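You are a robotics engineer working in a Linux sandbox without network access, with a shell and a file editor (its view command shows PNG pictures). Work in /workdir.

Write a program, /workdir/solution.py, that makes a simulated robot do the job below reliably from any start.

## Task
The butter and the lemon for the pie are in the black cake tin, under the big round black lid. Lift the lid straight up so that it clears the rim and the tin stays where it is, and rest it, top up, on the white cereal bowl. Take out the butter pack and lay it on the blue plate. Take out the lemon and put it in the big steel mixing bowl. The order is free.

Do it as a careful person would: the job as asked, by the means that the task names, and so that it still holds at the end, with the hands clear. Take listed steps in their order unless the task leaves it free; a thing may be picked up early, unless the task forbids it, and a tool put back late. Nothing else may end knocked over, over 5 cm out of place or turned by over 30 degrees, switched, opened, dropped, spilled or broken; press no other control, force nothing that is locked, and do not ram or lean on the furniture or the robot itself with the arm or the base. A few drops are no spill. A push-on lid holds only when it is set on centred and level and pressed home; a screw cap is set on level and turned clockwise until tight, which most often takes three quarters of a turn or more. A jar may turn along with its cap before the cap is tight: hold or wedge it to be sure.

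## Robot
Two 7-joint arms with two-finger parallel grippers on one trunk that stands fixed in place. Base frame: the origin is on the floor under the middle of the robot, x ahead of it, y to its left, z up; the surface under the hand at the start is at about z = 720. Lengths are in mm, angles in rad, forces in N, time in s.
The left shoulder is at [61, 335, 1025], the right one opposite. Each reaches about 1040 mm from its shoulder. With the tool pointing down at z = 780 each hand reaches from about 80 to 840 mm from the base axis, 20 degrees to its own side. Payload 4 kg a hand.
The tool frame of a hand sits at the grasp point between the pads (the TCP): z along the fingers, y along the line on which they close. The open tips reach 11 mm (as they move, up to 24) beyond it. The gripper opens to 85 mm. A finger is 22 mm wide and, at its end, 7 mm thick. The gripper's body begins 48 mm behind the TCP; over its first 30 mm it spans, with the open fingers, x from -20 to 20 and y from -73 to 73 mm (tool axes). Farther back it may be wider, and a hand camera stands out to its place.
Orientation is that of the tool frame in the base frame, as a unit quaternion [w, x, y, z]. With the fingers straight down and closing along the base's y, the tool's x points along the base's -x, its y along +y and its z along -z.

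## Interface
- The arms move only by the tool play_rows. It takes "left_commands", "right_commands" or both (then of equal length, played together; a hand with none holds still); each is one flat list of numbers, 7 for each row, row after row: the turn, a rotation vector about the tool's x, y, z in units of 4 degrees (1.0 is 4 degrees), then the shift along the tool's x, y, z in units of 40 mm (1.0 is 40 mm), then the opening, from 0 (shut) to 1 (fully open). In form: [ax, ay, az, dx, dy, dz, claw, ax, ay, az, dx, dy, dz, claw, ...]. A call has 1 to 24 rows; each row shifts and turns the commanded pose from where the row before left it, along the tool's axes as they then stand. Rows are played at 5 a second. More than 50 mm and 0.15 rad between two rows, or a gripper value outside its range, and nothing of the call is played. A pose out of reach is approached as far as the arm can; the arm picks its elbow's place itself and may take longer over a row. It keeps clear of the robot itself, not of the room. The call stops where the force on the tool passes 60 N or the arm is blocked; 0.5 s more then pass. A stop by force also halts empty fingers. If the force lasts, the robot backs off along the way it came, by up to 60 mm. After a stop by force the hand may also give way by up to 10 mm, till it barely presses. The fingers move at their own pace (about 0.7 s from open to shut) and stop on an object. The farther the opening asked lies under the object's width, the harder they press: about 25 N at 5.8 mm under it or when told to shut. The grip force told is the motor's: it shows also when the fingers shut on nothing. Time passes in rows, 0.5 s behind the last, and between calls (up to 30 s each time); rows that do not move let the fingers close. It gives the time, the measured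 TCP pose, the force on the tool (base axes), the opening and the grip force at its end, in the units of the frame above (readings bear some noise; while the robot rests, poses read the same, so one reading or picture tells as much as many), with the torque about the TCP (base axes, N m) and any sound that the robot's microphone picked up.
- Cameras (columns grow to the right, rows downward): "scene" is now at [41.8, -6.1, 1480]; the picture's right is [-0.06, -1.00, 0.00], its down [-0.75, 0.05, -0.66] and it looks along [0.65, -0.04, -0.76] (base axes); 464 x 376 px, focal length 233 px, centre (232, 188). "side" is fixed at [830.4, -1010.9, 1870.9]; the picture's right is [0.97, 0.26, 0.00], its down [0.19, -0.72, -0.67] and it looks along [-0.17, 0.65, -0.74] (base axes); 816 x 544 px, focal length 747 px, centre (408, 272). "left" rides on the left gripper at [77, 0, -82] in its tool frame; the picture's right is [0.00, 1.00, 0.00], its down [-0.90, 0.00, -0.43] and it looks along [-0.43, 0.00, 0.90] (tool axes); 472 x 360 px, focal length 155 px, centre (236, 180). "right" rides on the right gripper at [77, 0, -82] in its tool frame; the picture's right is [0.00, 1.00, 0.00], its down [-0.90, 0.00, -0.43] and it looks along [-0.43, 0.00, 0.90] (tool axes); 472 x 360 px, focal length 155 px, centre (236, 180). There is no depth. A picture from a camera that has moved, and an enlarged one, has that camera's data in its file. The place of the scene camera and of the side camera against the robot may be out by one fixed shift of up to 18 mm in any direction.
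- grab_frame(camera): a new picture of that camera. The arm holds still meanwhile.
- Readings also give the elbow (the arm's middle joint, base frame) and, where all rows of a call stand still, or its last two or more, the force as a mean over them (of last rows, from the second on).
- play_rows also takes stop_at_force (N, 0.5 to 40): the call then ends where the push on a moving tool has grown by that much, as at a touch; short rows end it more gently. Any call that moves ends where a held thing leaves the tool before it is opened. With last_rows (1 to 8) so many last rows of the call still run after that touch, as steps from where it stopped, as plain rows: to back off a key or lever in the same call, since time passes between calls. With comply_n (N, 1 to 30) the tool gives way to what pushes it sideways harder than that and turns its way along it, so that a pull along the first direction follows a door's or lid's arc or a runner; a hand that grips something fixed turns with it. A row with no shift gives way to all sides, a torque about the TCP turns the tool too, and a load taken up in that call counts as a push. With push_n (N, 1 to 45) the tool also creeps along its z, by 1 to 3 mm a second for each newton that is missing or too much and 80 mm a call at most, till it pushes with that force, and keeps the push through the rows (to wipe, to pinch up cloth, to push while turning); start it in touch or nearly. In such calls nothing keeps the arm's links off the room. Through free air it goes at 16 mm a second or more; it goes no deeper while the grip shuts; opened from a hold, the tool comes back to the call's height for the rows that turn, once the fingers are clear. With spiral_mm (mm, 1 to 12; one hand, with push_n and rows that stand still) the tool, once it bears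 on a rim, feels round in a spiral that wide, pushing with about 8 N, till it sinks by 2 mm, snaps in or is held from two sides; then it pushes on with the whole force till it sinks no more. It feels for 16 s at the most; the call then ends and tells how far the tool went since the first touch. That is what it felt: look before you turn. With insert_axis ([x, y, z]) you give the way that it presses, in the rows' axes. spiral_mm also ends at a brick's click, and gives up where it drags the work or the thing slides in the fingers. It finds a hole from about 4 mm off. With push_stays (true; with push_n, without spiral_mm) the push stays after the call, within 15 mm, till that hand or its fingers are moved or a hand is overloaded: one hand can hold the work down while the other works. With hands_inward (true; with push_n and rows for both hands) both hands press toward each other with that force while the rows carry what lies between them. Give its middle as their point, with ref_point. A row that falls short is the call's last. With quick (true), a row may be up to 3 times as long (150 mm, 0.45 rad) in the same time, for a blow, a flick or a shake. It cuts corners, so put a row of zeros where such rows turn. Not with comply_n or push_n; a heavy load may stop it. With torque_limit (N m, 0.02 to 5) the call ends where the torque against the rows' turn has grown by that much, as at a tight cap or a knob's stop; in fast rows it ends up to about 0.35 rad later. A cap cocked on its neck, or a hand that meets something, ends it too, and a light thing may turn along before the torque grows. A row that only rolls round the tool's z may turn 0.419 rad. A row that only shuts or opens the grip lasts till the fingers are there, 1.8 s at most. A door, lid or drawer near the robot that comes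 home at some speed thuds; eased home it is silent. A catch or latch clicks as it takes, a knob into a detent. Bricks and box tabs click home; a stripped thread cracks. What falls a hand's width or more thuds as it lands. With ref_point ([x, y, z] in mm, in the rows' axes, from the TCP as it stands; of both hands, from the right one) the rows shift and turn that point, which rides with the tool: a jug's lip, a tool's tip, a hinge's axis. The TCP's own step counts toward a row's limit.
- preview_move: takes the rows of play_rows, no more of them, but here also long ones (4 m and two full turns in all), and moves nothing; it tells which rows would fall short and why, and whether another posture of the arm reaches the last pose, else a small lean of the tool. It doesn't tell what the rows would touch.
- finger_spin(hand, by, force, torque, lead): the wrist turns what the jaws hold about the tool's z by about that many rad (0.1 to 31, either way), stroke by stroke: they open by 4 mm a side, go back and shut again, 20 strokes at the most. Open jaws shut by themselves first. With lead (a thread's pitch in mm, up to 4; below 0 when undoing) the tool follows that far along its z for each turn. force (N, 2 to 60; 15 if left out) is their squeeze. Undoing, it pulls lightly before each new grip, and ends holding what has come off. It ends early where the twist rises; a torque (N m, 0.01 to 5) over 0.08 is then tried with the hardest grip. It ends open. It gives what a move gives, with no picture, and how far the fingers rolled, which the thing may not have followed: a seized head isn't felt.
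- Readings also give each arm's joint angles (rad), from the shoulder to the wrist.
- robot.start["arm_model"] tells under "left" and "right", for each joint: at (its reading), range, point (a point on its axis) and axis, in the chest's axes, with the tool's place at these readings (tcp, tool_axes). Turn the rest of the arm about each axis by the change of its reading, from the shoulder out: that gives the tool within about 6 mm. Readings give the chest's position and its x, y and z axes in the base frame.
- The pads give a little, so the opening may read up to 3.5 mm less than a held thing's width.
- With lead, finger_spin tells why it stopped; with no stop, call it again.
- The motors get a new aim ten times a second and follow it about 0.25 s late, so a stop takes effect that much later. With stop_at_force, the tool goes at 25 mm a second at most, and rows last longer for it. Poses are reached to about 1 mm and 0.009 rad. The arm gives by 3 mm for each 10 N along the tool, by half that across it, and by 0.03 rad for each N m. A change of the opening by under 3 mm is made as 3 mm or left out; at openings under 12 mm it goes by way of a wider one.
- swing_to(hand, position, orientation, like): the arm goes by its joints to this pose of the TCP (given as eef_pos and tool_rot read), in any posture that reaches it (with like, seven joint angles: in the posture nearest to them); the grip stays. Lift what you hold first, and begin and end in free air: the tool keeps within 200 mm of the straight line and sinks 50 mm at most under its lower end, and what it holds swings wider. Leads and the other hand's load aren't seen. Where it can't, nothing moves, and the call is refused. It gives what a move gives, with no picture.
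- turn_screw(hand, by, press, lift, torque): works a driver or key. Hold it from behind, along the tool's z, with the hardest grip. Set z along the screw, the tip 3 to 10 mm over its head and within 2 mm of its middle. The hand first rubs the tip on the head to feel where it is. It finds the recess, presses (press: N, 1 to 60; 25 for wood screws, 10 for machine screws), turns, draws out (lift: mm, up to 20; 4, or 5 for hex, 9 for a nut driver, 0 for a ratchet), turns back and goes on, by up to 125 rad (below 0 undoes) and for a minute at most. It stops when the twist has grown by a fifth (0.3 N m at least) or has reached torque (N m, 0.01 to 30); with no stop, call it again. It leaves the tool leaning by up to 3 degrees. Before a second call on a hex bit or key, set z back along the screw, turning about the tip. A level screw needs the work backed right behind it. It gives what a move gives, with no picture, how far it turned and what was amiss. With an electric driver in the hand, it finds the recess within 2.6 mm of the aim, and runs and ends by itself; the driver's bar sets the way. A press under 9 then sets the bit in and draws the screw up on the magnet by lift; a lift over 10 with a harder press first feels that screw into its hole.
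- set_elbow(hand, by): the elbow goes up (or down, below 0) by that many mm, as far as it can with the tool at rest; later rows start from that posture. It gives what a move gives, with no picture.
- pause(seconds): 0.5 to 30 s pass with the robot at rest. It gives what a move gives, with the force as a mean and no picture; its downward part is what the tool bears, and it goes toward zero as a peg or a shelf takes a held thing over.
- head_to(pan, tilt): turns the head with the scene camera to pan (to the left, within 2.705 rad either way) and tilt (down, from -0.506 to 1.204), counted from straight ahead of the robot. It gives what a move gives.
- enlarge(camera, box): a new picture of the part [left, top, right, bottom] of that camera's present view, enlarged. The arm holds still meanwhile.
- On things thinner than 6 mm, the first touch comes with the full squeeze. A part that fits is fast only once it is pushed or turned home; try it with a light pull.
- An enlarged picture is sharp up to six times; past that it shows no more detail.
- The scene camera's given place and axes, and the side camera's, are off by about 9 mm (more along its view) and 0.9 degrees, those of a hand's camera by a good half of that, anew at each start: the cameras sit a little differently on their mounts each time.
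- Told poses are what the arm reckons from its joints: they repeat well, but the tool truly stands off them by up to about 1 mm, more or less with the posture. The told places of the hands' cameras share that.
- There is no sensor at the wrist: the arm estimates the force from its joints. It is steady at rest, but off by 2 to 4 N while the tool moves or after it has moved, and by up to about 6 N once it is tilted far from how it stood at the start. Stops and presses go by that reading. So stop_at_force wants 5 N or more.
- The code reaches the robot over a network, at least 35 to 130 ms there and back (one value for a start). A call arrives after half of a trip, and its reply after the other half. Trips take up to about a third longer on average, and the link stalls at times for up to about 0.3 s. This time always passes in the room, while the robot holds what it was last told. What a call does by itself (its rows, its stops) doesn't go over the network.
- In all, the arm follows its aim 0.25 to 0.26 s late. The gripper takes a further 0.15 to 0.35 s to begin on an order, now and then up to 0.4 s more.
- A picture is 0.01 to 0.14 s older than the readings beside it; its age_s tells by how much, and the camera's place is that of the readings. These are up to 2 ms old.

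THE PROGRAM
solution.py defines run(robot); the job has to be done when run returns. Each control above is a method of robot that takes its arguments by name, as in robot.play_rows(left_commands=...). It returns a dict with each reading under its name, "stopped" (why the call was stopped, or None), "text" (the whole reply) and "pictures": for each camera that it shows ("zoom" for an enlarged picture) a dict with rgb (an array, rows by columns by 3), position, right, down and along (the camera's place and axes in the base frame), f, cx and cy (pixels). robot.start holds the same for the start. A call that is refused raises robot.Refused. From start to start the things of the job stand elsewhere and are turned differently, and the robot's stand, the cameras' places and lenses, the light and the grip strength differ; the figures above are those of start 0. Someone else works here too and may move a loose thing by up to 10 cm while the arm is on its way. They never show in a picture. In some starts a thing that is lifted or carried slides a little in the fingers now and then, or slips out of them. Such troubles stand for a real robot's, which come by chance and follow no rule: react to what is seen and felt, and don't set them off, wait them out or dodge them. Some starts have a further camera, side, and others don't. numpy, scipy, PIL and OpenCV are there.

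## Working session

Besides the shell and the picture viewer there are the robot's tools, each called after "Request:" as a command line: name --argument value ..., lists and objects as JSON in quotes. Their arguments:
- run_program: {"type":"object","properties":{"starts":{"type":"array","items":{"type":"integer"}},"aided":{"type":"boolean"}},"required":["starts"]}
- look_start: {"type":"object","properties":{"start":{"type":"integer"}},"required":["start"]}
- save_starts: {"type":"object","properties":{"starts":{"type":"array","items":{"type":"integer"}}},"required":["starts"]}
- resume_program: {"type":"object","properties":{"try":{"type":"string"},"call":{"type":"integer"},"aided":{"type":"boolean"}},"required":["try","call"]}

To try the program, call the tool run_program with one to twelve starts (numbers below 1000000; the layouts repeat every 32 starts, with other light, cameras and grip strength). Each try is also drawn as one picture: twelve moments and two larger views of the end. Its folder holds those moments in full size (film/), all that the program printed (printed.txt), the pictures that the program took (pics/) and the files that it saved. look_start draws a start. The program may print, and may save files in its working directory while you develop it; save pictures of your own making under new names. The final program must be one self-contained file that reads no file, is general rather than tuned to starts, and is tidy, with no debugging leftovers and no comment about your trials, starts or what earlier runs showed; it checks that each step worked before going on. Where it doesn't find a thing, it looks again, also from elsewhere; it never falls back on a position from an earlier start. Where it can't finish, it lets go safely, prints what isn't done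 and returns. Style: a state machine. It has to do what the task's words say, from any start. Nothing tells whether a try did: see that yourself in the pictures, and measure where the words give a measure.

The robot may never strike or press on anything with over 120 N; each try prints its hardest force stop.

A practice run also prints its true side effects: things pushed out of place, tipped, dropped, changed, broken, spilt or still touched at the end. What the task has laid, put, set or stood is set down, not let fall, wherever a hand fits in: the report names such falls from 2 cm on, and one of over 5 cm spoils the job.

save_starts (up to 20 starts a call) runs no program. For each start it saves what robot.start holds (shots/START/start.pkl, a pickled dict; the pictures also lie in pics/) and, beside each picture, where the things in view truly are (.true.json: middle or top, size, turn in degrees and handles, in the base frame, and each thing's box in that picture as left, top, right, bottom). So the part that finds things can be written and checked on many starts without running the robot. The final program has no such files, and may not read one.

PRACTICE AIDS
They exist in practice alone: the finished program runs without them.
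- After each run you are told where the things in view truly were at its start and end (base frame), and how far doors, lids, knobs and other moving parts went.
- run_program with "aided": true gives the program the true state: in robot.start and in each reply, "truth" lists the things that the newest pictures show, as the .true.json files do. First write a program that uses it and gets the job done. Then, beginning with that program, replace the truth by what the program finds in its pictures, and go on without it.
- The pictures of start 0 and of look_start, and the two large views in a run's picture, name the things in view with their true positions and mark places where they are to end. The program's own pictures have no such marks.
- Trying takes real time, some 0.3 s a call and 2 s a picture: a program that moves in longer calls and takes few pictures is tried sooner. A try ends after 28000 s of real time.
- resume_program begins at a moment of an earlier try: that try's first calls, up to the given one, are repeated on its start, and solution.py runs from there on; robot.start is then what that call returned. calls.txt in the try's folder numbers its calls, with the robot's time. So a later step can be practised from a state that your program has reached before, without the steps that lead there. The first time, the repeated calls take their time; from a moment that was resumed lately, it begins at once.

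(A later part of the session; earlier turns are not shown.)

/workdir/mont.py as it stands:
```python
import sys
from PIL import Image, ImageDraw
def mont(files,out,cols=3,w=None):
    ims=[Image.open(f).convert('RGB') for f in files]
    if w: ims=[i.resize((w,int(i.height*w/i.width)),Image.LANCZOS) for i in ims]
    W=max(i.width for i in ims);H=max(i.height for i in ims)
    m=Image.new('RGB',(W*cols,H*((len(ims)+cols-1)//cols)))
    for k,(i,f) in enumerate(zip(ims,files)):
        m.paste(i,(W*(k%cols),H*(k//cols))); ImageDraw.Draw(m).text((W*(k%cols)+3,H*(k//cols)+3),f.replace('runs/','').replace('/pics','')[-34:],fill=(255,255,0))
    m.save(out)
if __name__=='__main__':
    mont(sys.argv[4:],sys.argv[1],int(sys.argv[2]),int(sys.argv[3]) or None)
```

Request:
run_program --starts '[79,141]' --aided true

```text
start 79: the program ran to its end; ended at 969 s after 558 calls; force stops 0; side effects: butter was dropped, not set down; butter pack was let fall 12 cm into its place; picture: runs/055_start79/film.png
truly, at the start (base frame, mm): pail lid middle [500.0, 100.0, 811.0], turned -90.0 degrees; cereal bowl middle [447.0, -161.0, 754.0], turned -117.0 degrees; side plate middle [754.0, 209.0, 730.0], turned 4.0 degrees; steel mixing bowl middle [765.0, -200.0, 782.0], turned -109.0 degrees; cake tin middle [500.0, 100.0, 757.0], turned -90.0 degrees
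truly, at the end (base frame, mm): pail lid middle [447.0, -160.0, 804.0], turned -90.0 degrees; cereal bowl middle [447.0, -161.0, 754.0], turned -117.0 degrees; butter pack middle [516.0, 141.0, 774.0], turned 66.0 degrees; side plate middle [753.0, 212.0, 730.0], turned 3.0 degrees; lemon middle [780.0, -197.0, 752.0]; steel mixing bowl middle [765.0, -200.0, 782.0], turned -109.0 degrees
put_item: injected drop
put_item: injected drop
put_item: injected drop
take_item: the butter is not where it was
take_item: the butter is not where it was
take_item: the butter is not where it was
take_item: the butter is not where it was
take_item: the butter is not where it was
take_item: the butter is not where it was
take_item: the butter is not where it was
take_item: the butter is not where it was
take_item: the butter is not where it was
take_item: the butter is not where it was
take_item: the butter is not where it was
Not done: the butter is not on the plate.

start 141: the program ran to its end; ended at 1255 s after 853 calls; force stops 0; side effects: butter was dropped, not set down; butter pack was let fall 13 cm into its place; picture: runs/055_start141/film.png
truly, at the start (base frame, mm): pail lid middle [500.0, 150.0, 811.0], turned -90.0 degrees; cereal bowl middle [445.0, -198.0, 754.0], turned 50.0 degrees; side plate middle [739.0, 395.0, 730.0], turned -19.0 degrees; steel mixing bowl middle [986.0, -96.0, 782.0], turned -31.0 degrees; cake tin middle [500.0, 150.0, 757.0], turned -90.0 degrees
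truly, at the end (base frame, mm): pail lid middle [446.0, -199.0, 804.0], turned -90.0 degrees; cereal bowl middle [445.0, -198.0, 754.0], turned 50.0 degrees; butter pack middle [739.0, 395.0, 746.0], turned 10.0 degrees; side plate middle [739.0, 395.0, 730.0], turned -19.0 degrees; lemon middle [1033.0, -93.0, 757.0]; steel mixing bowl middle [986.0, -96.0, 782.0], turned -31.0 degrees; cake tin middle [500.0, 150.0, 757.0], turned -90.0 degrees
put_item: injected drop
take_item: the hand cannot get round the lemon
put_item: it found no way there; nothing moved
take_item: the hand cannot get round the lemon
put_item: it found no way there; nothing moved
take_item: the hand cannot get round the lemon
put_item: it found no way there; nothing moved
take_item: the hand cannot get round the lemon
put_item: it found no way there; nothing moved
take_item: the hand cannot get round the lemon
take_item: the hand cannot get round the lemon
take_item: the hand cannot get round the lemon
take_item: the hand cannot get round the lemon
take_item: the hand cannot get round the lemon
take_item: the hand cannot get round the lemon
take_item: the hand cannot get round the lemon
take_item: the hand cannot get round the lemon
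take_item: the hand cannot get round the lemon
Not done: the lemon is not in the steel bowl.
```

```bash
cd /workdir && awk '/^seek_item/{n++} n>=2' runs/055_start79/dev.txt | grep -v feasible | cut -c1-260 | head -150
```

```text
seek_item t=182
   TRUE  {'name': 'butter pack', 'centre': [500.0, 140.0, 744.0], 'size': [100.0, 62.0, 40.0], 'yaw': 0.0, 'tilt': 0, 'foot_top_z': [724.0, 764.0]}
   find left cake tin ([500.7, 101.2, 720.0], 0.0, 0.84)
   item left lemon None
   item left butter ([500.4, 142.4, 744.0], 0, [0.0, 0.0, 1.0], 62.0)
take_item t=190
   grasp [500.4, 142.4, 772.7] [359.7, 0.0, 0.0] 76.0 False [0.0, 0.0, 28.7]
   TRUE  {'name': 'butter pack', 'centre': [500.0, 140.0, 744.0], 'size': [100.0, 62.0, 40.0], 'yaw': 0.0, 'tilt': 0, 'foot_top_z': [724.0, 764.0]}
   find left cake tin ([500.7, 100.9, 720.0], 0.0, 0.71)
   item left butter ([500.4, 142.0, 744.0], 0, [0.0, 0.0, 1.0], 62.0)
   print left 0.97 ([500.4, 142.6, 743.5], 0, [-0.01, -0.01, 1.0], 62.0)
   grasp [500.4, 142.0, 772.7] [359.8, 0.0, 0.0] 76.0 False [0.0, 0.0, 28.7]
   follow True {'stop_at_force': 12} [('left', [500.3, 142.3, 817.3], [-0.1, 0.3, -0.4], [-1.2, -1.6, 0.0], 76.5, 0.0)] None
   follow True {'stop_at_force': 12} [('left', [500.5, 142.4, 772.6], [0.1, 0.4, -0.1], [-1.2, -0.3, -0.1], 76.5, 0.1)] None
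   follow True {} [('left', [500.4, 142.2, 772.9], [-0.1, -0.2, 0.3], [-0.6, -0.1, -0.7], 59.8, 13.5)] None
shift_item t=203
   follow True {} [('left', [499.9, 142.1, 777.6], [-0.5, 0.1, -1.1], [-1.8, -0.8, -3.2], 59.8, 13.1)] None
   follow True {'stop_at_force': 12} [('left', [500.4, 100.9, 779.8], [-0.3, 0.0, 1.1], [-0.8, -0.8, -2.0], 59.8, 12.7)] None
   follow False {'stop_at_force': 6} [('left', [500.8, 100.5, 773.0], [0.1, -0.4, 3.3], [-0.4, -0.2, -2.6], 59.8, 13.2)] stopped in row 6 (left hand): the force on the tool changed by as much as was asked; the commanded pose now lies on the row's line, as far 
   follow True {} [('left', [500.9, 100.4, 773.1], [0.1, -0.1, 0.1], [-0.1, 0.0, -0.5], 81.6, 0.1)] None
   TRUE  {'name': 'butter pack', 'centre': [501.0, 101.0, 744.0], 'size': [100.0, 62.0, 40.0], 'yaw': 0.0, 'tilt': 0, 'foot_top_z': [724.0, 764.0]}
   find left cake tin ([500.9, 101.1, 720.0], 0.0, 0.69)
   item left butter ([500.7, 102.3, 744.0], 0, [0.0, 0.0, 1.0], 62.0)
   print left 0.97 ([501.8, 103.6, 743.9], 0, [-0.01, -0.02, 1.0], 62.0)
take_item t=212
   grasp [498.1, 102.4, 751.3] [359.5, 20.0, -0.2] 84.0 True [0.0, -0.0, 7.7]
   follow True {} [('left', [498.1, 101.6, 851.6], [0.0, -0.8, 0.3], [-0.3, -0.9, 0.1], 84.7, 0.1)] None
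   TRUE  {'name': 'butter pack', 'centre': [501.0, 101.0, 744.0], 'size': [100.0, 62.0, 40.0], 'yaw': 0.0, 'tilt': 0, 'foot_top_z': [724.0, 764.0]}
   find left cake tin ([500.4, 101.1, 720.0], 0.0, 0.67)
   item left butter ([500.2, 102.6, 744.0], -1, [0.0, 0.0, 1.0], 62.0)
   print left 0.99 ([501.5, 103.3, 744.6], 0, [-0.0, -0.01, 1.0], 62.0)
   grasp [497.5, 102.7, 751.3] [359.1, 20.0, -0.3] 84.0 True [0.0, 0.0, 7.7]
   follow True {'stop_at_force': 12} [('left', [497.5, 102.8, 795.9], [-0.0, 0.1, -0.4], [-1.1, -1.0, -0.7], 84.7, 0.0)] None
   follow True {'stop_at_force': 12} [('left', [497.6, 102.1, 751.4], [0.1, -0.6, 0.1], [0.1, 0.0, -0.9], 84.7, 0.0)] None
   follow True {} [('left', [497.7, 103.3, 751.8], [0.1, 1.2, 0.4], [-0.6, 0.3, 0.1], 59.8, 14.4)] None
put_item t=227
   TRUE  {'name': 'butter pack', 'centre': [502.0, 104.0, 912.0], 'size': [100.0, 62.0, 40.0], 'yaw': -1.0, 'tilt': 0, 'foot_top_z': [892.0, 932.0]}
   find left plate ([754.5, 209.2, 720.0], 0.0, 0.93)
INJECTED drop in row 7 of 10 hand [752.7, 210.9, 918.7]
let_go t=233
   follow True {} [('left', [752.3, 210.7, 919.0], [0.0, 0.0, -0.1], [0.2, -1.0, -1.3], 85.3, 0.1)] None
survey t=235
   find scene lid ([442.7, -157.3, 795.0], -3.8, 0.85)
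   find scene plate ([756.0, 209.7, 720.0], 2.7, 0.84)
   find scene steel bowl ([767.6, -200.3, 720.0], 2.7, 0.84)
   find scene cake tin ([494.4, 101.2, 720.0], -28.4, 0.88)
shows_in_goal t=242
   -> shows_in_goal True
seek_item t=242
   TRUE  {'name': 'butter pack', 'centre': [749.0, 224.0, 746.0], 'size': [100.0, 62.0, 40.0], 'yaw': 1.0, 'tilt': 0, 'foot_top_z': [726.0, 766.0]}
   item left lemon None
   item left butter None
   print left 0.99 ([749.9, 227.2, 746.5], 0, [-0.02, -0.04, 1.0], 62.0)
take_item t=251
   grasp [745.8, 226.3, 767.8] [360.1, 10.9, 2.4] 84.0 False [0.0, -0.0, 21.7]
   TRUE  {'name': 'butter pack', 'centre': [749.0, 224.0, 746.0], 'size': [100.0, 62.0, 40.0], 'yaw': 1.0, 'tilt': 0, 'foot_top_z': [726.0, 766.0]}
   item left butter None
   print left 0.98 ([749.2, 227.4, 746.6], 0, [0.0, -0.04, 1.0], 62.0)
   grasp [745.5, 226.5, 767.9] [360.3, 9.9, 2.4] 84.0 False [-0.0, -0.0, 21.7]
   follow True {} [('left', [745.4, 224.3, 867.8], [-0.2, -0.4, 0.8], [-1.5, 0.1, 0.1], 85.3, 0.0)] None
   follow True {'stop_at_force': 12} [('left', [745.6, 224.6, 811.8], [-0.0, -0.1, -1.1], [-1.3, -0.7, -0.5], 85.3, 0.1)] None
   follow True {'stop_at_force': 12} [('left', [745.6, 226.5, 768.3], [0.1, 0.0, 0.4], [0.0, -0.3, 0.5], 85.3, 0.2)] None
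   follow True {} [('left', [745.6, 226.1, 769.1], [0.0, -0.4, 0.8], [-1.3, -2.5, 1.9], 59.8, 16.2)] None
put_item t=265
   TRUE  {'name': 'butter pack', 'centre': [749.0, 227.0, 896.0], 'size': [100.0, 62.0, 40.0], 'yaw': 0.0, 'tilt': 0, 'foot_top_z': [876.0, 916.0]}
   find left plate ([753.2, 212.7, 720.0], 0.0, 0.49)
INJECTED drop in row 6 of 10 hand [752.6, 210.2, 919.2]
let_go t=274
   follow True {} [('left', [752.7, 210.0, 919.4], [0.0, 0.0, -0.1], [-1.7, -2.1, 0.0], 85.3, 0.1)] None
survey t=275
   find scene lid ([442.7, -157.4, 795.0], -3.5, 0.85)
   find scene plate ([754.9, 212.7, 720.0], 1.9, 0.84)
   find scene steel bowl ([767.8, -200.4, 720.0], 3.0, 0.84)
   find scene cake tin ([494.3, 101.0, 720.0], -28.5, 0.86)
shows_in_goal t=282
   -> shows_in_goal True
seek_item t=282
   TRUE  {'name': 'butter pack', 'centre': [711.0, 198.0, 753.0], 'size': [100.0, 62.0, 40.0], 'yaw': -14.0, 'tilt': 7, 'foot_top_z': [726.0, 781.0]}
   item left lemon None
   item left butter None
   print left 0.98 ([712.3, 200.6, 751.9], -14, [0.08, 0.03, 1.0], 62.0)
take_item t=291
   grasp [707.8, 202.5, 768.9] [346.8, 14.8, -6.3] 84.0 False [0.0, 0.0, 17.7]
   TRUE  {'name': 'butter pack', 'centre': [711.0, 198.0, 753.0], 'size': [100.0, 62.0, 40.0], 'yaw': -14.0, 'tilt': 7, 'foot_top_z': [726.0, 781.0]}
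   item left butter None
   print left 0.98 ([711.8, 200.0, 752.5], -14, [0.11, 0.06, 0.99], 62.0)
   grasp [707.8, 202.4, 769.6] [347.2, 13.3, -7.9] 84.0 False [0.0, -0.0, 17.7]
   follow True {} [('left', [712.8, 204.7, 869.5], [0.1, -0.4, 0.6], [-0.2, 0.3, -1.2], 85.3, 0.0)] None
   follow True {'stop_at_force': 12} [('left', [712.6, 205.0, 813.6], [-0.1, -0.1, -0.7], [-0.5, -1.3, 0.6], 85.3, 0.1)] None
   follow True {'stop_at_force': 12} [('left', [707.4, 203.1, 769.3], [-0.4, 0.7, -0.3], [-0.2, -1.5, -1.4], 85.3, 0.0)] None
   follow True {} [('left', [707.5, 202.5, 770.3], [0.1, -0.6, 1.0], [-1.1, -2.0, 1.1], 59.5, 13.3)] None
put_item t=306
   TRUE  {'name': 'butter pack', 'centre': [711.0, 201.0, 903.0], 'size': [100.0, 62.0, 40.0], 'yaw': -14.0, 'tilt': 7, 'foot_top_z': [875.0, 930.0]}
   find left plate ([753.8, 213.2, 720.0], 0.0, 0.51)
INJECTED drop in row 1 of 10 hand [658.8, 174.9, 919.5]
let_go t=314
   follow True {} [('left', [658.8, 175.3, 919.7], [0.0, 0.0, 0.1], [-1.4, -1.6, -1.4], 85.3, 0.0)] None
survey t=316
   find scene lid ([442.7, -157.3, 795.0], -3.9, 0.85)
   find scene plate ([754.3, 212.5, 720.0], 4.6, 0.82)
   find scene steel bowl ([767.7, -200.4, 720.0], 3.2, 0.84)
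   find scene cake tin ([495.6, 102.5, 720.0], -25.5, 0.84)
shows_in_goal t=323
   -> shows_in_goal True
seek_item t=323
   TRUE  {'name': 'butter pack', 'centre': [516.0, 141.0, 774.0], 'size': [100.0, 62.0, 40.0], 'yaw': 66.0, 'tilt': 90, 'foot_top_z': [724.0, 824.0]}
   item left lemon None
   item left butter None
   print left 0.4 None
   TRUE  {'name': 'butter pack', 'centre': [516.0, 141.0, 774.0], 'size': [100.0, 62.0, 40.0], 'yaw': 66.0, 'tilt': 90, 'foot_top_z': [724.0, 824.0]}
   find left cake tin ([501.4, 101.3, 720.0], 0.0, 0.88)
   item left lemon None
   item left butter None
   print left 0.28 None
   TRUE  {'name': 'butter pack', 'centre': [516.0, 141.0, 774.0], 'size': [100.0, 62.0, 40.0], 'yaw': 66.0, 'tilt': 90, 'foot_top_z': [724.0, 824.0]}
   item left lemon None
   item left butter None
   print left 0.36 None
   item scene butter ([546.4, 149.9, 740.0], 16, [0.0, 0.0, 1.0], 62.0)
   print scene 0.39 None
   TRUE  {'name': 'butter pack', 'centre': [516.0, 141.0, 774.0], 'size': [100.0, 62.0, 40.0], 'yaw': 66.0, 'tilt': 90, 'foot_top_z': [724.0, 824.0]}
   find left cake tin ([501.4, 101.3, 720.0], 0.0, 0.79)
   item left lemon None
   item left butter ([495.4, 134.8, 744.0], 61, [0.0, 0.0, 1.0], 62.0)
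   print left 0.27 None
take_item t=359
   grasp [494.1, 132.5, 751.3] [420.7, 9.8, 17.4] 71.0 True [0.0, -0.0, 7.7]
   TRUE  {'name': 'butter pack', 'centre': [516.0, 141.0, 774.0], 'size': [100.0, 62.0, 40.0], 'yaw': 66.0, 'tilt': 90, 'foot_top_z': [724.0, 824.0]}
   find left cake tin ([501.1, 100.6, 720.0], 0.0, 0.6)
   item left butter ([513.8, 125.0, 744.0], 66, [0.0, 0.0, 1.0], 62.0)
   print left 0.52 None
   TRUE  {'name': 'butter pack', 'centre': [516.0, 141.0, 774.0], 'size': [100.0, 62.0, 40.0], 'yaw': 66.0, 'tilt': 90, 'foot_top_z': [724.0, 824.0]}
   find left cake tin ([501.0, 101.0, 720.0], 0.0, 0.9)
   item left lemon None
   item left butter None
   print left 0.35 None
let_go t=373
survey t=375
   find scene lid ([442.7, -157.3, 795.0], -4.0, 0.85)
   find scene plate ([754.1, 212.6, 720.0], 4.1, 0.82)
   find scene steel bowl ([767.6, -200.3, 720.0], 2.6, 0.84)
   find scene cake tin ([495.3, 102.2, 720.0], -26.7, 0.87)
shows_in_goal t=382
   -> shows_in_goal True
seek_item t=382
   TRUE  {'name': 'butter pack', 'centre': [516.0, 141.0, 774.0], 'size': [100.0, 62.0, 40.0], 'yaw': 66.0, 'tilt': 90, 'foot_top_z': [724.0, 824.0]}
   find left cake tin ([501.4, 101.4, 720.0], 0.0, 0.89)
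   item left lemon None
   item left butter None
   print left 0.35 None
```

```bash
cd /workdir && awk '/^seek_item/{n++} n>=2' runs/055_start141/dev.txt | grep -v feasible | cut -c1-260 | head -170
```

```text
seek_item t=190
   TRUE  {'name': 'butter pack', 'centre': [500.0, 190.0, 744.0], 'size': [100.0, 62.0, 40.0], 'yaw': 0.0, 'tilt': 0, 'foot_top_z': [724.0, 764.0]}
   find left cake tin ([500.0, 150.1, 720.0], 0.0, 0.9)
   item left lemon None
   item left butter ([499.5, 192.4, 744.0], 1, [0.0, 0.0, 1.0], 62.0)
take_item t=197
   grasp [499.5, 192.4, 772.7] [361.1, 0.0, 0.0] 76.0 False [0.0, 0.0, 28.7]
   TRUE  {'name': 'butter pack', 'centre': [500.0, 190.0, 744.0], 'size': [100.0, 62.0, 40.0], 'yaw': 0.0, 'tilt': 0, 'foot_top_z': [724.0, 764.0]}
   find left cake tin ([500.2, 149.8, 720.0], 0.0, 0.76)
   item left butter ([500.5, 191.4, 744.0], 1, [0.0, 0.0, 1.0], 62.0)
   print left 0.88 ([499.8, 191.9, 744.3], 1, [-0.0, 0.02, 1.0], 62.0)
   grasp [500.5, 191.4, 772.7] [360.6, 0.0, 0.0] 76.0 False [0.0, 0.0, 28.7]
   follow True {} [('left', [501.2, 190.4, 872.9], [0.7, -1.0, -0.8], [0.7, -2.2, 2.8], 76.6, 0.0)] None
   follow True {} [('left', [500.5, 191.8, 873.2], [0.0, 0.4, 0.5], [0.6, -2.1, 1.6], 76.6, 0.0)] None
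   follow True {'stop_at_force': 12} [('left', [500.8, 191.6, 817.5], [0.3, 0.2, -0.2], [1.7, -1.7, 0.7], 76.6, 0.1)] None
   follow True {'stop_at_force': 12} [('left', [500.1, 191.8, 772.2], [-0.4, 0.4, -0.5], [-0.2, -2.0, 3.1], 76.6, 0.0)] None
   follow True {} [('left', [500.0, 191.4, 773.6], [-0.1, -0.4, 1.4], [-0.6, -2.8, 6.2], 60.4, 14.0)] None
shift_item t=211
   follow True {} [('left', [499.7, 191.8, 776.4], [-0.8, 0.4, -2.3], [0.6, -1.8, -1.2], 60.4, 13.5)] None
   follow True {'stop_at_force': 12} [('left', [501.2, 148.9, 780.5], [1.0, -0.9, 1.8], [0.4, 0.2, -1.6], 60.4, 13.3)] None
   follow False {'stop_at_force': 6} [('left', [500.2, 149.8, 773.7], [0.0, 0.0, 4.0], [1.8, -1.3, -1.4], 60.4, 12.8)] stopped in row 6 (left hand): the force on the tool changed by as much as was asked; the commanded pose now lies on the row's line, as far al
   follow True {} [('left', [500.3, 149.8, 773.7], [0.1, 0.0, 0.0], [1.9, -1.4, 1.0], 82.8, 0.1)] None
   TRUE  {'name': 'butter pack', 'centre': [501.0, 150.0, 744.0], 'size': [100.0, 62.0, 40.0], 'yaw': 0.0, 'tilt': 0, 'foot_top_z': [724.0, 764.0]}
   find left cake tin ([500.2, 149.7, 720.0], 0.0, 0.71)
   item left butter ([499.8, 150.0, 744.0], 1, [0.0, 0.0, 1.0], 62.0)
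   print left 0.88 ([500.0, 151.7, 743.4], 1, [0.0, 0.0, 1.0], 62.0)
take_item t=220
   grasp [497.1, 150.0, 751.3] [360.6, 20.0, 0.2] 84.0 True [-0.0, 0.0, 7.7]
   follow True {} [('left', [496.5, 149.9, 850.6], [-0.6, -0.1, -0.7], [-0.5, -3.0, 1.5], 82.8, 0.0)] None
   TRUE  {'name': 'butter pack', 'centre': [501.0, 150.0, 744.0], 'size': [100.0, 62.0, 40.0], 'yaw': 0.0, 'tilt': 0, 'foot_top_z': [724.0, 764.0]}
   find left cake tin ([499.8, 149.2, 720.0], 0.0, 0.77)
   item left butter ([497.9, 149.5, 744.0], 1, [0.0, 0.0, 1.0], 62.0)
   print left 0.96 ([500.0, 149.8, 745.8], 1, [0.0, 0.08, 1.0], 62.0)
   grasp [495.3, 149.4, 751.3] [361.1, 20.0, 0.4] 84.0 True [-0.0, 0.0, 7.7]
   follow True {} [('left', [495.3, 149.5, 850.8], [0.0, 0.1, -0.2], [-0.1, -3.3, 1.9], 82.8, 0.1)] None
   follow True {'stop_at_force': 12} [('left', [495.7, 149.0, 796.1], [0.4, -0.4, -0.2], [1.5, -0.1, 0.8], 82.8, 0.2)] None
   follow True {'stop_at_force': 12} [('left', [495.4, 150.3, 751.4], [0.1, 0.9, 0.1], [1.2, -2.7, 2.2], 82.8, 0.0)] None
   follow True {} [('left', [494.6, 149.2, 751.4], [-0.8, -1.1, 0.0], [0.5, -2.9, 0.7], 60.7, 11.8)] None
put_item t=234
   TRUE  {'name': 'butter pack', 'centre': [501.0, 151.0, 913.0], 'size': [100.0, 62.0, 40.0], 'yaw': 1.0, 'tilt': 0, 'foot_top_z': [893.0, 933.0]}
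   find left plate ([738.8, 395.1, 720.0], 0.0, 0.94)
INJECTED drop in row 7 of 12 hand [734.3, 393.5, 918.0]
let_go t=240
   follow True {} [('left', [734.7, 393.4, 918.5], [0.1, 0.0, 0.0], [-0.1, -2.5, 0.4], 85.1, 0.0)] None
survey t=242
   find scene lid ([443.5, -197.4, 795.0], -3.8, 0.9)
   find scene plate ([736.5, 394.3, 720.0], -0.5, 0.75)
   find scene steel bowl ([435.2, 136.2, 720.0], -25.9, 0.59)
   find scene cake tin None
   find scene cake tin None
   find scene cake tin None
   TRUE  {'name': 'butter pack', 'centre': [728.0, 359.0, 752.0], 'size': [100.0, 62.0, 40.0], 'yaw': 0.0, 'tilt': 11, 'foot_top_z': [726.0, 778.0]}
   find right cake tin ([849.7, -126.6, 720.0], 0.0, 0.54)
shows_in_goal t=265
   -> shows_in_goal False
   TRUE  {'name': 'butter pack', 'centre': [728.0, 359.0, 752.0], 'size': [100.0, 62.0, 40.0], 'yaw': 0.0, 'tilt': 11, 'foot_top_z': [726.0, 778.0]}
shows_in_goal t=275
   -> shows_in_goal False
seek_item t=275
shows_in_goal t=275
   -> shows_in_goal False
   TRUE  {'name': 'lemon', 'centre': [1033.0, -93.0, 757.0], 'corners': [[1061.0, -111.0, 769.0], [1058.0, -73.0, 760.0], [1005.0, -76.0, 752.0], [1012.0, -117.0, 751.0]], 'top_z': 791.0}
shows_in_goal t=286
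   -> shows_in_goal False
   TRUE  {'name': 'lemon', 'centre': [1033.0, -93.0, 757.0], 'corners': [[1061.0, -111.0, 769.0], [1058.0, -73.0, 760.0], [1005.0, -76.0, 752.0], [1012.0, -117.0, 751.0]], 'top_z': 791.0}
   item right butter None
   item right lemon ([1056.3, -92.1, 748.5], 176, [0.0, 0.0, 1.0], 58.0)
take_item t=292
let_go t=292
survey t=294
   find scene lid ([443.3, -197.3, 795.0], -3.1, 0.89)
   find scene plate ([736.3, 394.3, 720.0], -1.1, 0.76)
   find scene steel bowl ([435.0, 133.9, 720.0], -32.9, 0.57)
   find scene cake tin None
   find scene cake tin None
   find scene cake tin None
   TRUE  {'name': 'lemon', 'centre': [1033.0, -93.0, 757.0], 'corners': [[1061.0, -111.0, 769.0], [1058.0, -73.0, 760.0], [1005.0, -76.0, 752.0], [1012.0, -117.0, 751.0]], 'top_z': 791.0}
   find right cake tin ([850.3, -126.5, 720.0], 0.0, 0.51)
seek_item t=312
   TRUE  {'name': 'butter pack', 'centre': [728.0, 359.0, 752.0], 'size': [100.0, 62.0, 40.0], 'yaw': 0.0, 'tilt': 11, 'foot_top_z': [726.0, 778.0]}
   item left lemon None
   item left butter None
   print left 0.89 ([728.9, 363.2, 751.8], 2, [-0.08, 0.15, 0.99], 62.0)
take_item t=320
   grasp [723.5, 366.3, 772.7] [362.8, 14.4, -8.2] 84.0 False [0.0, 0.0, 21.7]
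   TRUE  {'name': 'butter pack', 'centre': [728.0, 359.0, 752.0], 'size': [100.0, 62.0, 40.0], 'yaw': 0.0, 'tilt': 11, 'foot_top_z': [726.0, 778.0]}
   item left butter None
   print left 0.88 ([726.9, 362.2, 752.4], 1, [0.0, 0.19, 0.98], 62.0)
   grasp [723.1, 366.2, 773.4] [362.4, 10.0, -10.6] 84.0 False [-0.0, -0.0, 21.7]
   follow True {} [('left', [723.5, 374.9, 873.1], [0.3, 0.2, -0.3], [1.9, -2.3, -1.9], 85.1, 0.0)] None
   follow True {'stop_at_force': 12} [('left', [722.1, 374.6, 816.8], [-1.1, -0.1, -0.8], [0.4, -2.0, 1.3], 85.1, 0.1)] None
   follow True {'stop_at_force': 12} [('left', [724.5, 366.0, 774.3], [1.4, -0.2, 0.9], [0.1, -2.7, 1.6], 85.1, 0.1)] None
   follow True {} [('left', [724.0, 366.5, 774.9], [-0.5, 0.5, 0.6], [0.1, -3.2, 3.8], 60.7, 10.9)] None
put_item t=335
   TRUE  {'name': 'butter pack', 'centre': [727.0, 362.0, 897.0], 'size': [100.0, 62.0, 40.0], 'yaw': 1.0, 'tilt': 11, 'foot_top_z': [871.0, 922.0]}
   find left plate ([739.0, 395.9, 720.0], 0.0, 0.47)
   follow False {} [('left', [791.7, 95.9, 919.2], [-58.6, 222.4, -0.8], [1.1, -2.2, -1.8], 60.4, 10.5)] None
   follow False {} [('left', [792.0, 91.6, 919.0], [-58.3, 218.1, -1.0], [-0.2, -2.8, -3.5], 60.4, 10.6)] None
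swing t=343
let_go t=343
   follow True {'stop_at_force': 8} [('left', [723.1, 365.4, 792.6], [-0.0, -0.8, -0.8], [0.2, -2.2, -1.4], 60.4, 10.8)] None
   follow False {'stop_at_force': 6} [('left', [723.7, 366.5, 774.6], [0.6, 0.3, 4.2], [-1.4, -2.0, -1.8], 60.4, 10.1)] stopped in row 12 (left hand): the force on the tool changed by as much as was asked; the commanded pose now lies on the row's line, as far 
   follow True {} [('left', [723.8, 366.5, 774.9], [0.1, 0.0, 0.3], [-1.2, -2.8, 0.7], 82.5, 0.1)] None
survey t=357
   find scene lid ([443.3, -197.5, 795.0], -3.4, 0.89)
   find scene plate ([736.6, 394.2, 720.0], -1.3, 0.76)
   find scene steel bowl ([436.7, 130.4, 720.0], -31.1, 0.58)
   find scene cake tin None
   find scene cake tin None
   find scene cake tin None
   TRUE  {'name': 'butter pack', 'centre': [728.0, 362.0, 752.0], 'size': [100.0, 62.0, 40.0], 'yaw': 1.0, 'tilt': 11, 'foot_top_z': [726.0, 777.0]}
   find right cake tin None
   TRUE  {'name': 'butter pack', 'centre': [728.0, 362.0, 752.0], 'size': [100.0, 62.0, 40.0], 'yaw': 1.0, 'tilt': 11, 'foot_top_z': [726.0, 777.0]}
   find left cake tin None
   TRUE  {'name': 'butter pack', 'centre': [728.0, 362.0, 752.0], 'size': [100.0, 62.0, 40.0], 'yaw': 1.0, 'tilt': 11, 'foot_top_z': [726.0, 777.0]}
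   find right cake tin None
   TRUE  {'name': 'butter pack', 'centre': [728.0, 362.0, 752.0], 'size': [100.0, 62.0, 40.0], 'yaw': 1.0, 'tilt': 11, 'foot_top_z': [726.0, 777.0]}
   find left cake tin None
seek_item t=407
shows_in_goal t=410
   -> shows_in_goal False
   TRUE  {'name': 'lemon', 'centre': [1033.0, -93.0, 757.0], 'corners': [[1061.0, -111.0, 769.0], [1058.0, -73.0, 760.0], [1005.0, -76.0, 752.0], [1012.0, -117.0, 751.0]], 'top_z': 791.0}
shows_in_goal t=421
   -> shows_in_goal False
   TRUE  {'name': 'lemon', 'centre': [1033.0, -93.0, 757.0], 'corners': [[1061.0, -111.0, 769.0], [1058.0, -73.0, 760.0], [1005.0, -76.0, 752.0], [1012.0, -117.0, 751.0]], 'top_z': 791.0}
   item right butter None
   item right lemon ([1062.7, -91.6, 748.5], 1, [0.0, 0.0, 1.0], 58.0)
take_item t=427
let_go t=427
survey t=428
   find scene lid ([443.3, -197.2, 795.0], -3.3, 0.89)
   find scene plate ([736.3, 394.6, 720.0], -1.7, 0.79)
   find scene steel bowl ([436.7, 131.0, 720.0], -29.8, 0.57)
   find scene cake tin None
   find scene cake tin None
   find scene cake tin None
   TRUE  {'name': 'lemon', 'centre': [1033.0, -93.0, 757.0], 'corners': [[1061.0, -111.0, 769.0], [1058.0, -73.0, 760.0], [1005.0, -76.0, 752.0], [1012.0, -117.0, 751.0]], 'top_z': 791.0}
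   find right cake tin ([849.5, -126.2, 720.0], 0.0, 0.51)
seek_item t=447
   TRUE  {'name': 'butter pack', 'centre': [728.0, 362.0, 752.0], 'size': [100.0, 62.0, 40.0], 'yaw': 1.0, 'tilt': 11, 'foot_top_z': [726.0, 777.0]}
   item left lemon None
   item left butter None
   print left 0.88 ([727.6, 367.3, 750.1], 2, [-0.03, 0.03, 1.0], 62.0)
take_item t=455
   grasp [724.1, 367.8, 767.4] [362.5, 11.5, -1.3] 84.0 False [0.0, -0.0, 17.7]
   TRUE  {'name': 'butter pack', 'centre': [728.0, 362.0, 752.0], 'size': [100.0, 62.0, 40.0], 'yaw': 1.0, 'tilt': 11, 'foot_top_z': [726.0, 777.0]}
   item left butter None
   print left 0.86 ([728.0, 364.7, 753.4], 2, [-0.02, 0.16, 0.99], 62.0)
   grasp [720.1, 367.8, 773.4] [363.9, 21.3, -8.2] 84.0 False [-0.0, -0.0, 21.7]
   follow True {} [('left', [720.5, 374.6, 872.8], [1.3, -0.5, -0.6], [-2.1, -1.2, -0.5], 85.1, 0.1)] None
   follow True {'stop_at_force': 12} [('left', [718.1, 375.5, 818.1], [-1.1, 0.4, 0.3], [0.6, -0.2, 0.9], 85.1, 0.0)] None
   follow True {'stop_at_force': 12} [('left', [719.7, 367.9, 772.7], [-0.4, 0.1, -0.7], [0.2, -1.6, 1.1], 85.1, 0.0)] None
   follow True {} [('left', [720.2, 368.0, 773.6], [0.5, 0.1, 0.9], [1.6, -2.0, 1.6], 60.7, 10.4)] None
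put_item t=471
   TRUE  {'name': 'butter pack', 'centre': [728.0, 364.0, 897.0], 'size': [100.0, 62.0, 40.0], 'yaw': 2.0, 'tilt': 10, 'foot_top_z': [872.0, 922.0]}
   find left plate None
   find scene plate ([736.7, 394.5, 720.0], 0.8, 0.86)
   follow False {} [('left', [812.0, 11.9, 920.3], [-37.5, 138.1, 0.3], [1.7, -1.5, -1.3], 60.4, 10.1)] None
   follow False {} [('left', [811.5, 5.5, 918.2], [-38.0, 131.7, -1.8], [1.5, -2.0, -2.7], 60.4, 10.8)] None
swing t=482
let_go t=482
   follow True {'stop_at_force': 8} [('left', [721.4, 368.7, 793.0], [1.3, 0.9, -0.4], [0.1, -4.9, -2.7], 60.4, 10.7)] None
   follow False {'stop_at_force': 6} [('left', [720.1, 367.4, 773.7], [-0.0, -0.4, 3.3], [1.7, -1.5, -0.3], 60.4, 10.6)] stopped in row 11 (left hand): the force on the tool changed by as much as was asked; the commanded pose now lies on the row's line, as far
   follow True {} [('left', [720.2, 367.5, 774.0], [0.1, 0.1, 0.3], [0.3, -1.4, 1.5], 82.5, 0.2)] None
survey t=496
   find scene lid ([443.2, -197.3, 795.0], -3.3, 0.88)
   find scene plate ([736.1, 394.3, 720.0], -1.1, 0.76)
   find scene steel bowl ([434.7, 135.9, 720.0], -27.1, 0.58)
   find scene cake tin None
   find scene cake tin None
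```

```bash
cd /workdir && ls runs/055_start79/pics/*.png | sed -n '58,80p' | xargs -n1 basename | tr '\n' ' '; echo; ls runs/055_start141/pics/*.png | sed -n '38,56p' | xargs -n1 basename | tr '\n' ' '; echo; tail -12 runs/054_start141/dev.txt; grep -h "scene steel bowl\|scene cake tin" runs/054_*/dev.txt runs/03[67]*/dev.txt | sort | uniq -c | sort -k9 | awk '{$1=""; print}' | head -120
```

```text
252_left.png 257_left.png 261_left.png 266_zoom.png 267_zoom.png 272_left.png 275_left.png 278_left.png 283_zoom.png 287_left.png 291_left.png 296_left.png 301_zoom.png 302_zoom.png 306_left.png 310_left.png 313_left.png 317_zoom.png 321_left.png 326_left.png 330_left.png 335_zoom.png 336_zoom.png 
159_left.png 163_left.png 172_left.png 180_zoom.png 184_scene.png 185_zoom.png 188_scene.png 189_zoom.png 192_right.png 197_scene.png 198_zoom.png 201_right.png 204_zoom.png 208_right.png 213_right.png 218_zoom.png 221_scene.png 222_zoom.png 225_scene.png 
   follow True {} [('left', [735.1, 394.3, 753.5], [0.2, 0.0, 0.2], [-0.3, -0.9, 3.2], 83.2, 0.0)] None
leave_item t=250
   shows left butter True
feasible t=253
   -> feasible True
survey t=260
   find scene lid ([443.3, -197.4, 795.0], -4.1, 0.89)
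   find scene plate ([737.0, 393.8, 720.0], -2.4, 0.82)
   find scene steel bowl ([992.3, -95.4, 720.0], 4.8, 0.73)
   find scene cake tin ([499.1, 149.6, 720.0], -4.0, 0.91)
   shows scene lemon True
   shows scene butter True
 find scene steel bowl None
 find scene steel bowl ([955.7, -173.9, 720.0], -0.4, 0.73)
 find scene steel bowl ([994.3, -133.9, 720.0], -0.6, 0.79)
 find scene cake tin ([547.7, 100.9, 720.0], -0.7, 0.84)
 find scene steel bowl ([851.9, -137.7, 720.0], -0.9, 0.78)
 find scene steel bowl ([863.1, -131.2, 720.0], -1.0, 0.73)
 find scene cake tin ([449.3, 98.1, 720.0], -1.3, 0.86)
 find scene cake tin ([350.9, 150.6, 720.0], -1.5, 0.87)
 find scene cake tin ([499.4, 98.9, 720.0], -1.5, 0.87)
 find scene steel bowl ([996.0, -165.3, 720.0], -1.6, 0.77)
 find scene cake tin ([499.9, 150.5, 720.0], -1.6, 0.83)
 find scene cake tin ([501.6, 98.9, 720.0], -1.6, 0.88)
 find scene steel bowl ([807.3, -143.9, 720.0], -1.7, 0.68)
 find scene steel bowl ([972.6, -162.7, 720.0], -1.7, 0.78)
 find scene cake tin ([348.4, 150.9, 720.0], -1.7, 0.8)
 find scene steel bowl ([806.8, -143.9, 720.0], -1.7, 0.8)
 find scene steel bowl ([921.1, -235.8, 720.0], -1.8, 0.81)
 find scene steel bowl ([993.3, -133.9, 720.0], -1.9, 0.84)
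 find scene steel bowl ([952.3, -126.7, 720.0], -10.8, 0.8)
 find scene steel bowl ([952.4, -126.7, 720.0], -11.0, 0.8)
 find scene steel bowl ([962.2, -141.2, 720.0], -16.2, 0.78)
 find scene steel bowl ([955.8, -175.0, 720.0], -2.1, 0.8)
 find scene steel bowl ([993.4, -133.7, 720.0], -2.1, 0.81)
 find scene steel bowl ([972.2, -162.9, 720.0], -2.3, 0.77)
 find scene cake tin ([450.0, 98.9, 720.0], -2.3, 0.84)
 find scene cake tin ([450.2, 99.0, 720.0], -2.3, 0.84)
 find scene steel bowl ([870.5, -131.4, 720.0], -2.4, 0.72)
 find scene steel bowl ([972.6, -162.6, 720.0], -2.4, 0.78)
 find scene cake tin ([450.0, 98.7, 720.0], -2.4, 0.84)
 find scene cake tin ([450.0, 98.8, 720.0], -2.4, 0.85)
 find scene cake tin ([548.5, 100.6, 720.0], -2.6, 0.77)
 find scene steel bowl ([972.5, -162.8, 720.0], -2.6, 0.77)
 find scene steel bowl ([972.4, -162.8, 720.0], -2.6, 0.78)
 find scene cake tin ([451.1, 51.4, 720.0], -2.6, 0.89)
 find scene steel bowl ([870.2, -131.5, 720.0], -2.7, 0.78)
 find scene cake tin ([450.3, 98.9, 720.0], -2.7, 0.85)
 find scene steel bowl ([972.5, -162.8, 720.0], -2.8, 0.75)
 find scene steel bowl ([870.7, -131.3, 720.0], -2.8, 0.8)
 find scene cake tin ([450.1, 98.9, 720.0], -2.8, 0.85)
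 find scene steel bowl ([972.5, -162.4, 720.0], -2.9, 0.78)
 find scene cake tin ([493.2, 100.9, 720.0], -25.5, 0.88)
 find scene cake tin ([493.0, 99.3, 720.0], -28.0, 0.87)
 find scene cake tin ([495.1, 100.6, 720.0], -29.7, 0.86)
 find scene cake tin ([491.7, 99.2, 720.0], -29.8, 0.87)
 find scene cake tin ([451.0, 51.3, 720.0], -3.0, 0.88)
 find scene steel bowl ([807.4, -143.5, 720.0], -3.3, 0.82)
 find scene cake tin ([548.5, 100.5, 720.0], -3.4, 0.79)
 find scene cake tin ([493.5, 99.5, 720.0], -30.5, 0.89)
 find scene cake tin ([499.1, 149.6, 720.0], -4.0, 0.91)
 find scene cake tin ([548.6, 149.4, 720.0], -5.1, 0.78)
 find scene steel bowl ([855.5, -113.3, 720.0], -5.7, 0.78)
 find scene steel bowl ([856.2, -113.2, 720.0], -6.5, 0.79)
 find scene steel bowl ([788.0, -116.5, 720.0], -7.0, 0.76)
 find scene steel bowl ([856.5, -113.2, 720.0], -7.1, 0.73)
 find scene steel bowl ([952.2, -127.6, 720.0], -9.7, 0.82)
 find scene cake tin ([499.0, 100.5, 720.0], 0.2, 0.79)
 find scene steel bowl ([808.5, -144.6, 720.0], 0.2, 0.85)
 find scene steel bowl ([920.3, -235.4, 720.0], 0.3, 0.81)
 find scene steel bowl ([767.9, -229.5, 720.0], 0.7, 0.73)
 find scene steel bowl ([768.0, -229.6, 720.0], 0.9, 0.74)
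 find scene steel bowl ([851.7, -137.4, 720.0], 0.9, 0.77)
 find scene steel bowl ([768.2, -229.7, 720.0], 0.9, 0.78)
 find scene steel bowl ([995.3, -165.8, 720.0], 0.9, 0.79)
 find scene steel bowl ([768.3, -229.8, 720.0], 1.1, 0.77)
 find scene steel bowl ([808.0, -144.1, 720.0], 1.1, 0.81)
 find scene steel bowl ([808.1, -144.1, 720.0], 1.1, 0.81)
 find scene steel bowl ([808.1, -144.1, 720.0], 1.2, 0.81)
 find scene cake tin ([499.8, 100.1, 720.0], 1.2, 0.87)
 find scene steel bowl ([768.0, -229.9, 720.0], 1.4, 0.72)
 find scene steel bowl ([808.2, -144.7, 720.0], 1.4, 0.73)
 find scene steel bowl ([808.0, -144.1, 720.0], 1.6, 0.81)
 find scene steel bowl ([808.1, -144.2, 720.0], 1.6, 0.81)
 find scene steel bowl ([808.5, -144.7, 720.0], 1.6, 0.89)
 find scene steel bowl ([808.0, -144.7, 720.0], 1.7, 0.88)
 find scene steel bowl ([878.2, -120.0, 720.0], 14.0, 0.76)
 find scene steel bowl ([1009.3, -188.9, 720.0], 15.0, 0.81)
 find scene steel bowl ([925.5, -248.3, 720.0], 15.5, 0.75)
 find scene steel bowl ([871.6, -160.5, 720.0], 17.1, 0.76)
 find scene steel bowl ([780.4, -254.5, 720.0], 19.5, 0.75)
 find scene steel bowl ([851.7, -137.6, 720.0], 2.0, 0.79)
 find scene steel bowl ([767.8, -200.6, 720.0], 2.9, 0.8)
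 find scene steel bowl ([907.6, -183.4, 720.0], 24.8, 0.85)
 find scene steel bowl ([1042.2, -106.8, 720.0], 27.0, 0.83)
 find scene steel bowl ([768.2, -200.7, 720.0], 3.2, 0.85)
 find scene steel bowl ([767.1, -200.7, 720.0], 3.4, 0.8)
 find scene steel bowl ([767.8, -201.0, 720.0], 3.4, 0.8)
 find scene steel bowl ([768.5, -200.7, 720.0], 4.3, 0.81)
 find scene steel bowl ([766.9, -200.8, 720.0], 4.4, 0.83)
 find scene steel bowl ([883.2, -167.3, 720.0], 4.5, 0.78)
 find scene steel bowl ([883.3, -167.5, 720.0], 4.6, 0.85)
 find scene steel bowl ([992.3, -95.4, 720.0], 4.8, 0.73)
 find scene steel bowl ([826.1, -238.6, 720.0], 48.0, 0.79)
 find scene steel bowl ([826.5, -237.8, 720.0], 48.1, 0.78)
 find scene steel bowl ([826.1, -238.5, 720.0], 48.3, 0.79)
 find scene steel bowl ([818.6, -150.2, 720.0], 5.0, 0.81)
 find scene steel bowl ([768.0, -201.2, 720.0], 5.3, 0.83)
 find scene steel bowl ([883.6, -167.4, 720.0], 5.3, 0.84)
 find scene steel bowl ([768.2, -200.7, 720.0], 5.6, 0.75)
 find scene steel bowl ([768.2, -200.8, 720.0], 5.6, 0.8)
 find scene steel bowl ([818.5, -150.2, 720.0], 5.9, 0.78)
 find scene steel bowl ([990.6, -95.7, 720.0], 5.9, 0.83)
 find scene steel bowl ([826.5, -237.7, 720.0], 51.6, 0.79)
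 find scene steel bowl ([989.3, -121.2, 720.0], 7.9, 0.83)
```

```bash
cd /workdir && P=runs/055_start79/pics; python3 mont.py v/m.png 3 620 $P/272_left.png $P/275_left.png $P/287_left.png $P/291_left.png $P/301_zoom.png runs/055_start141/pics/180_zoom.png
```

```text
(no output)
```

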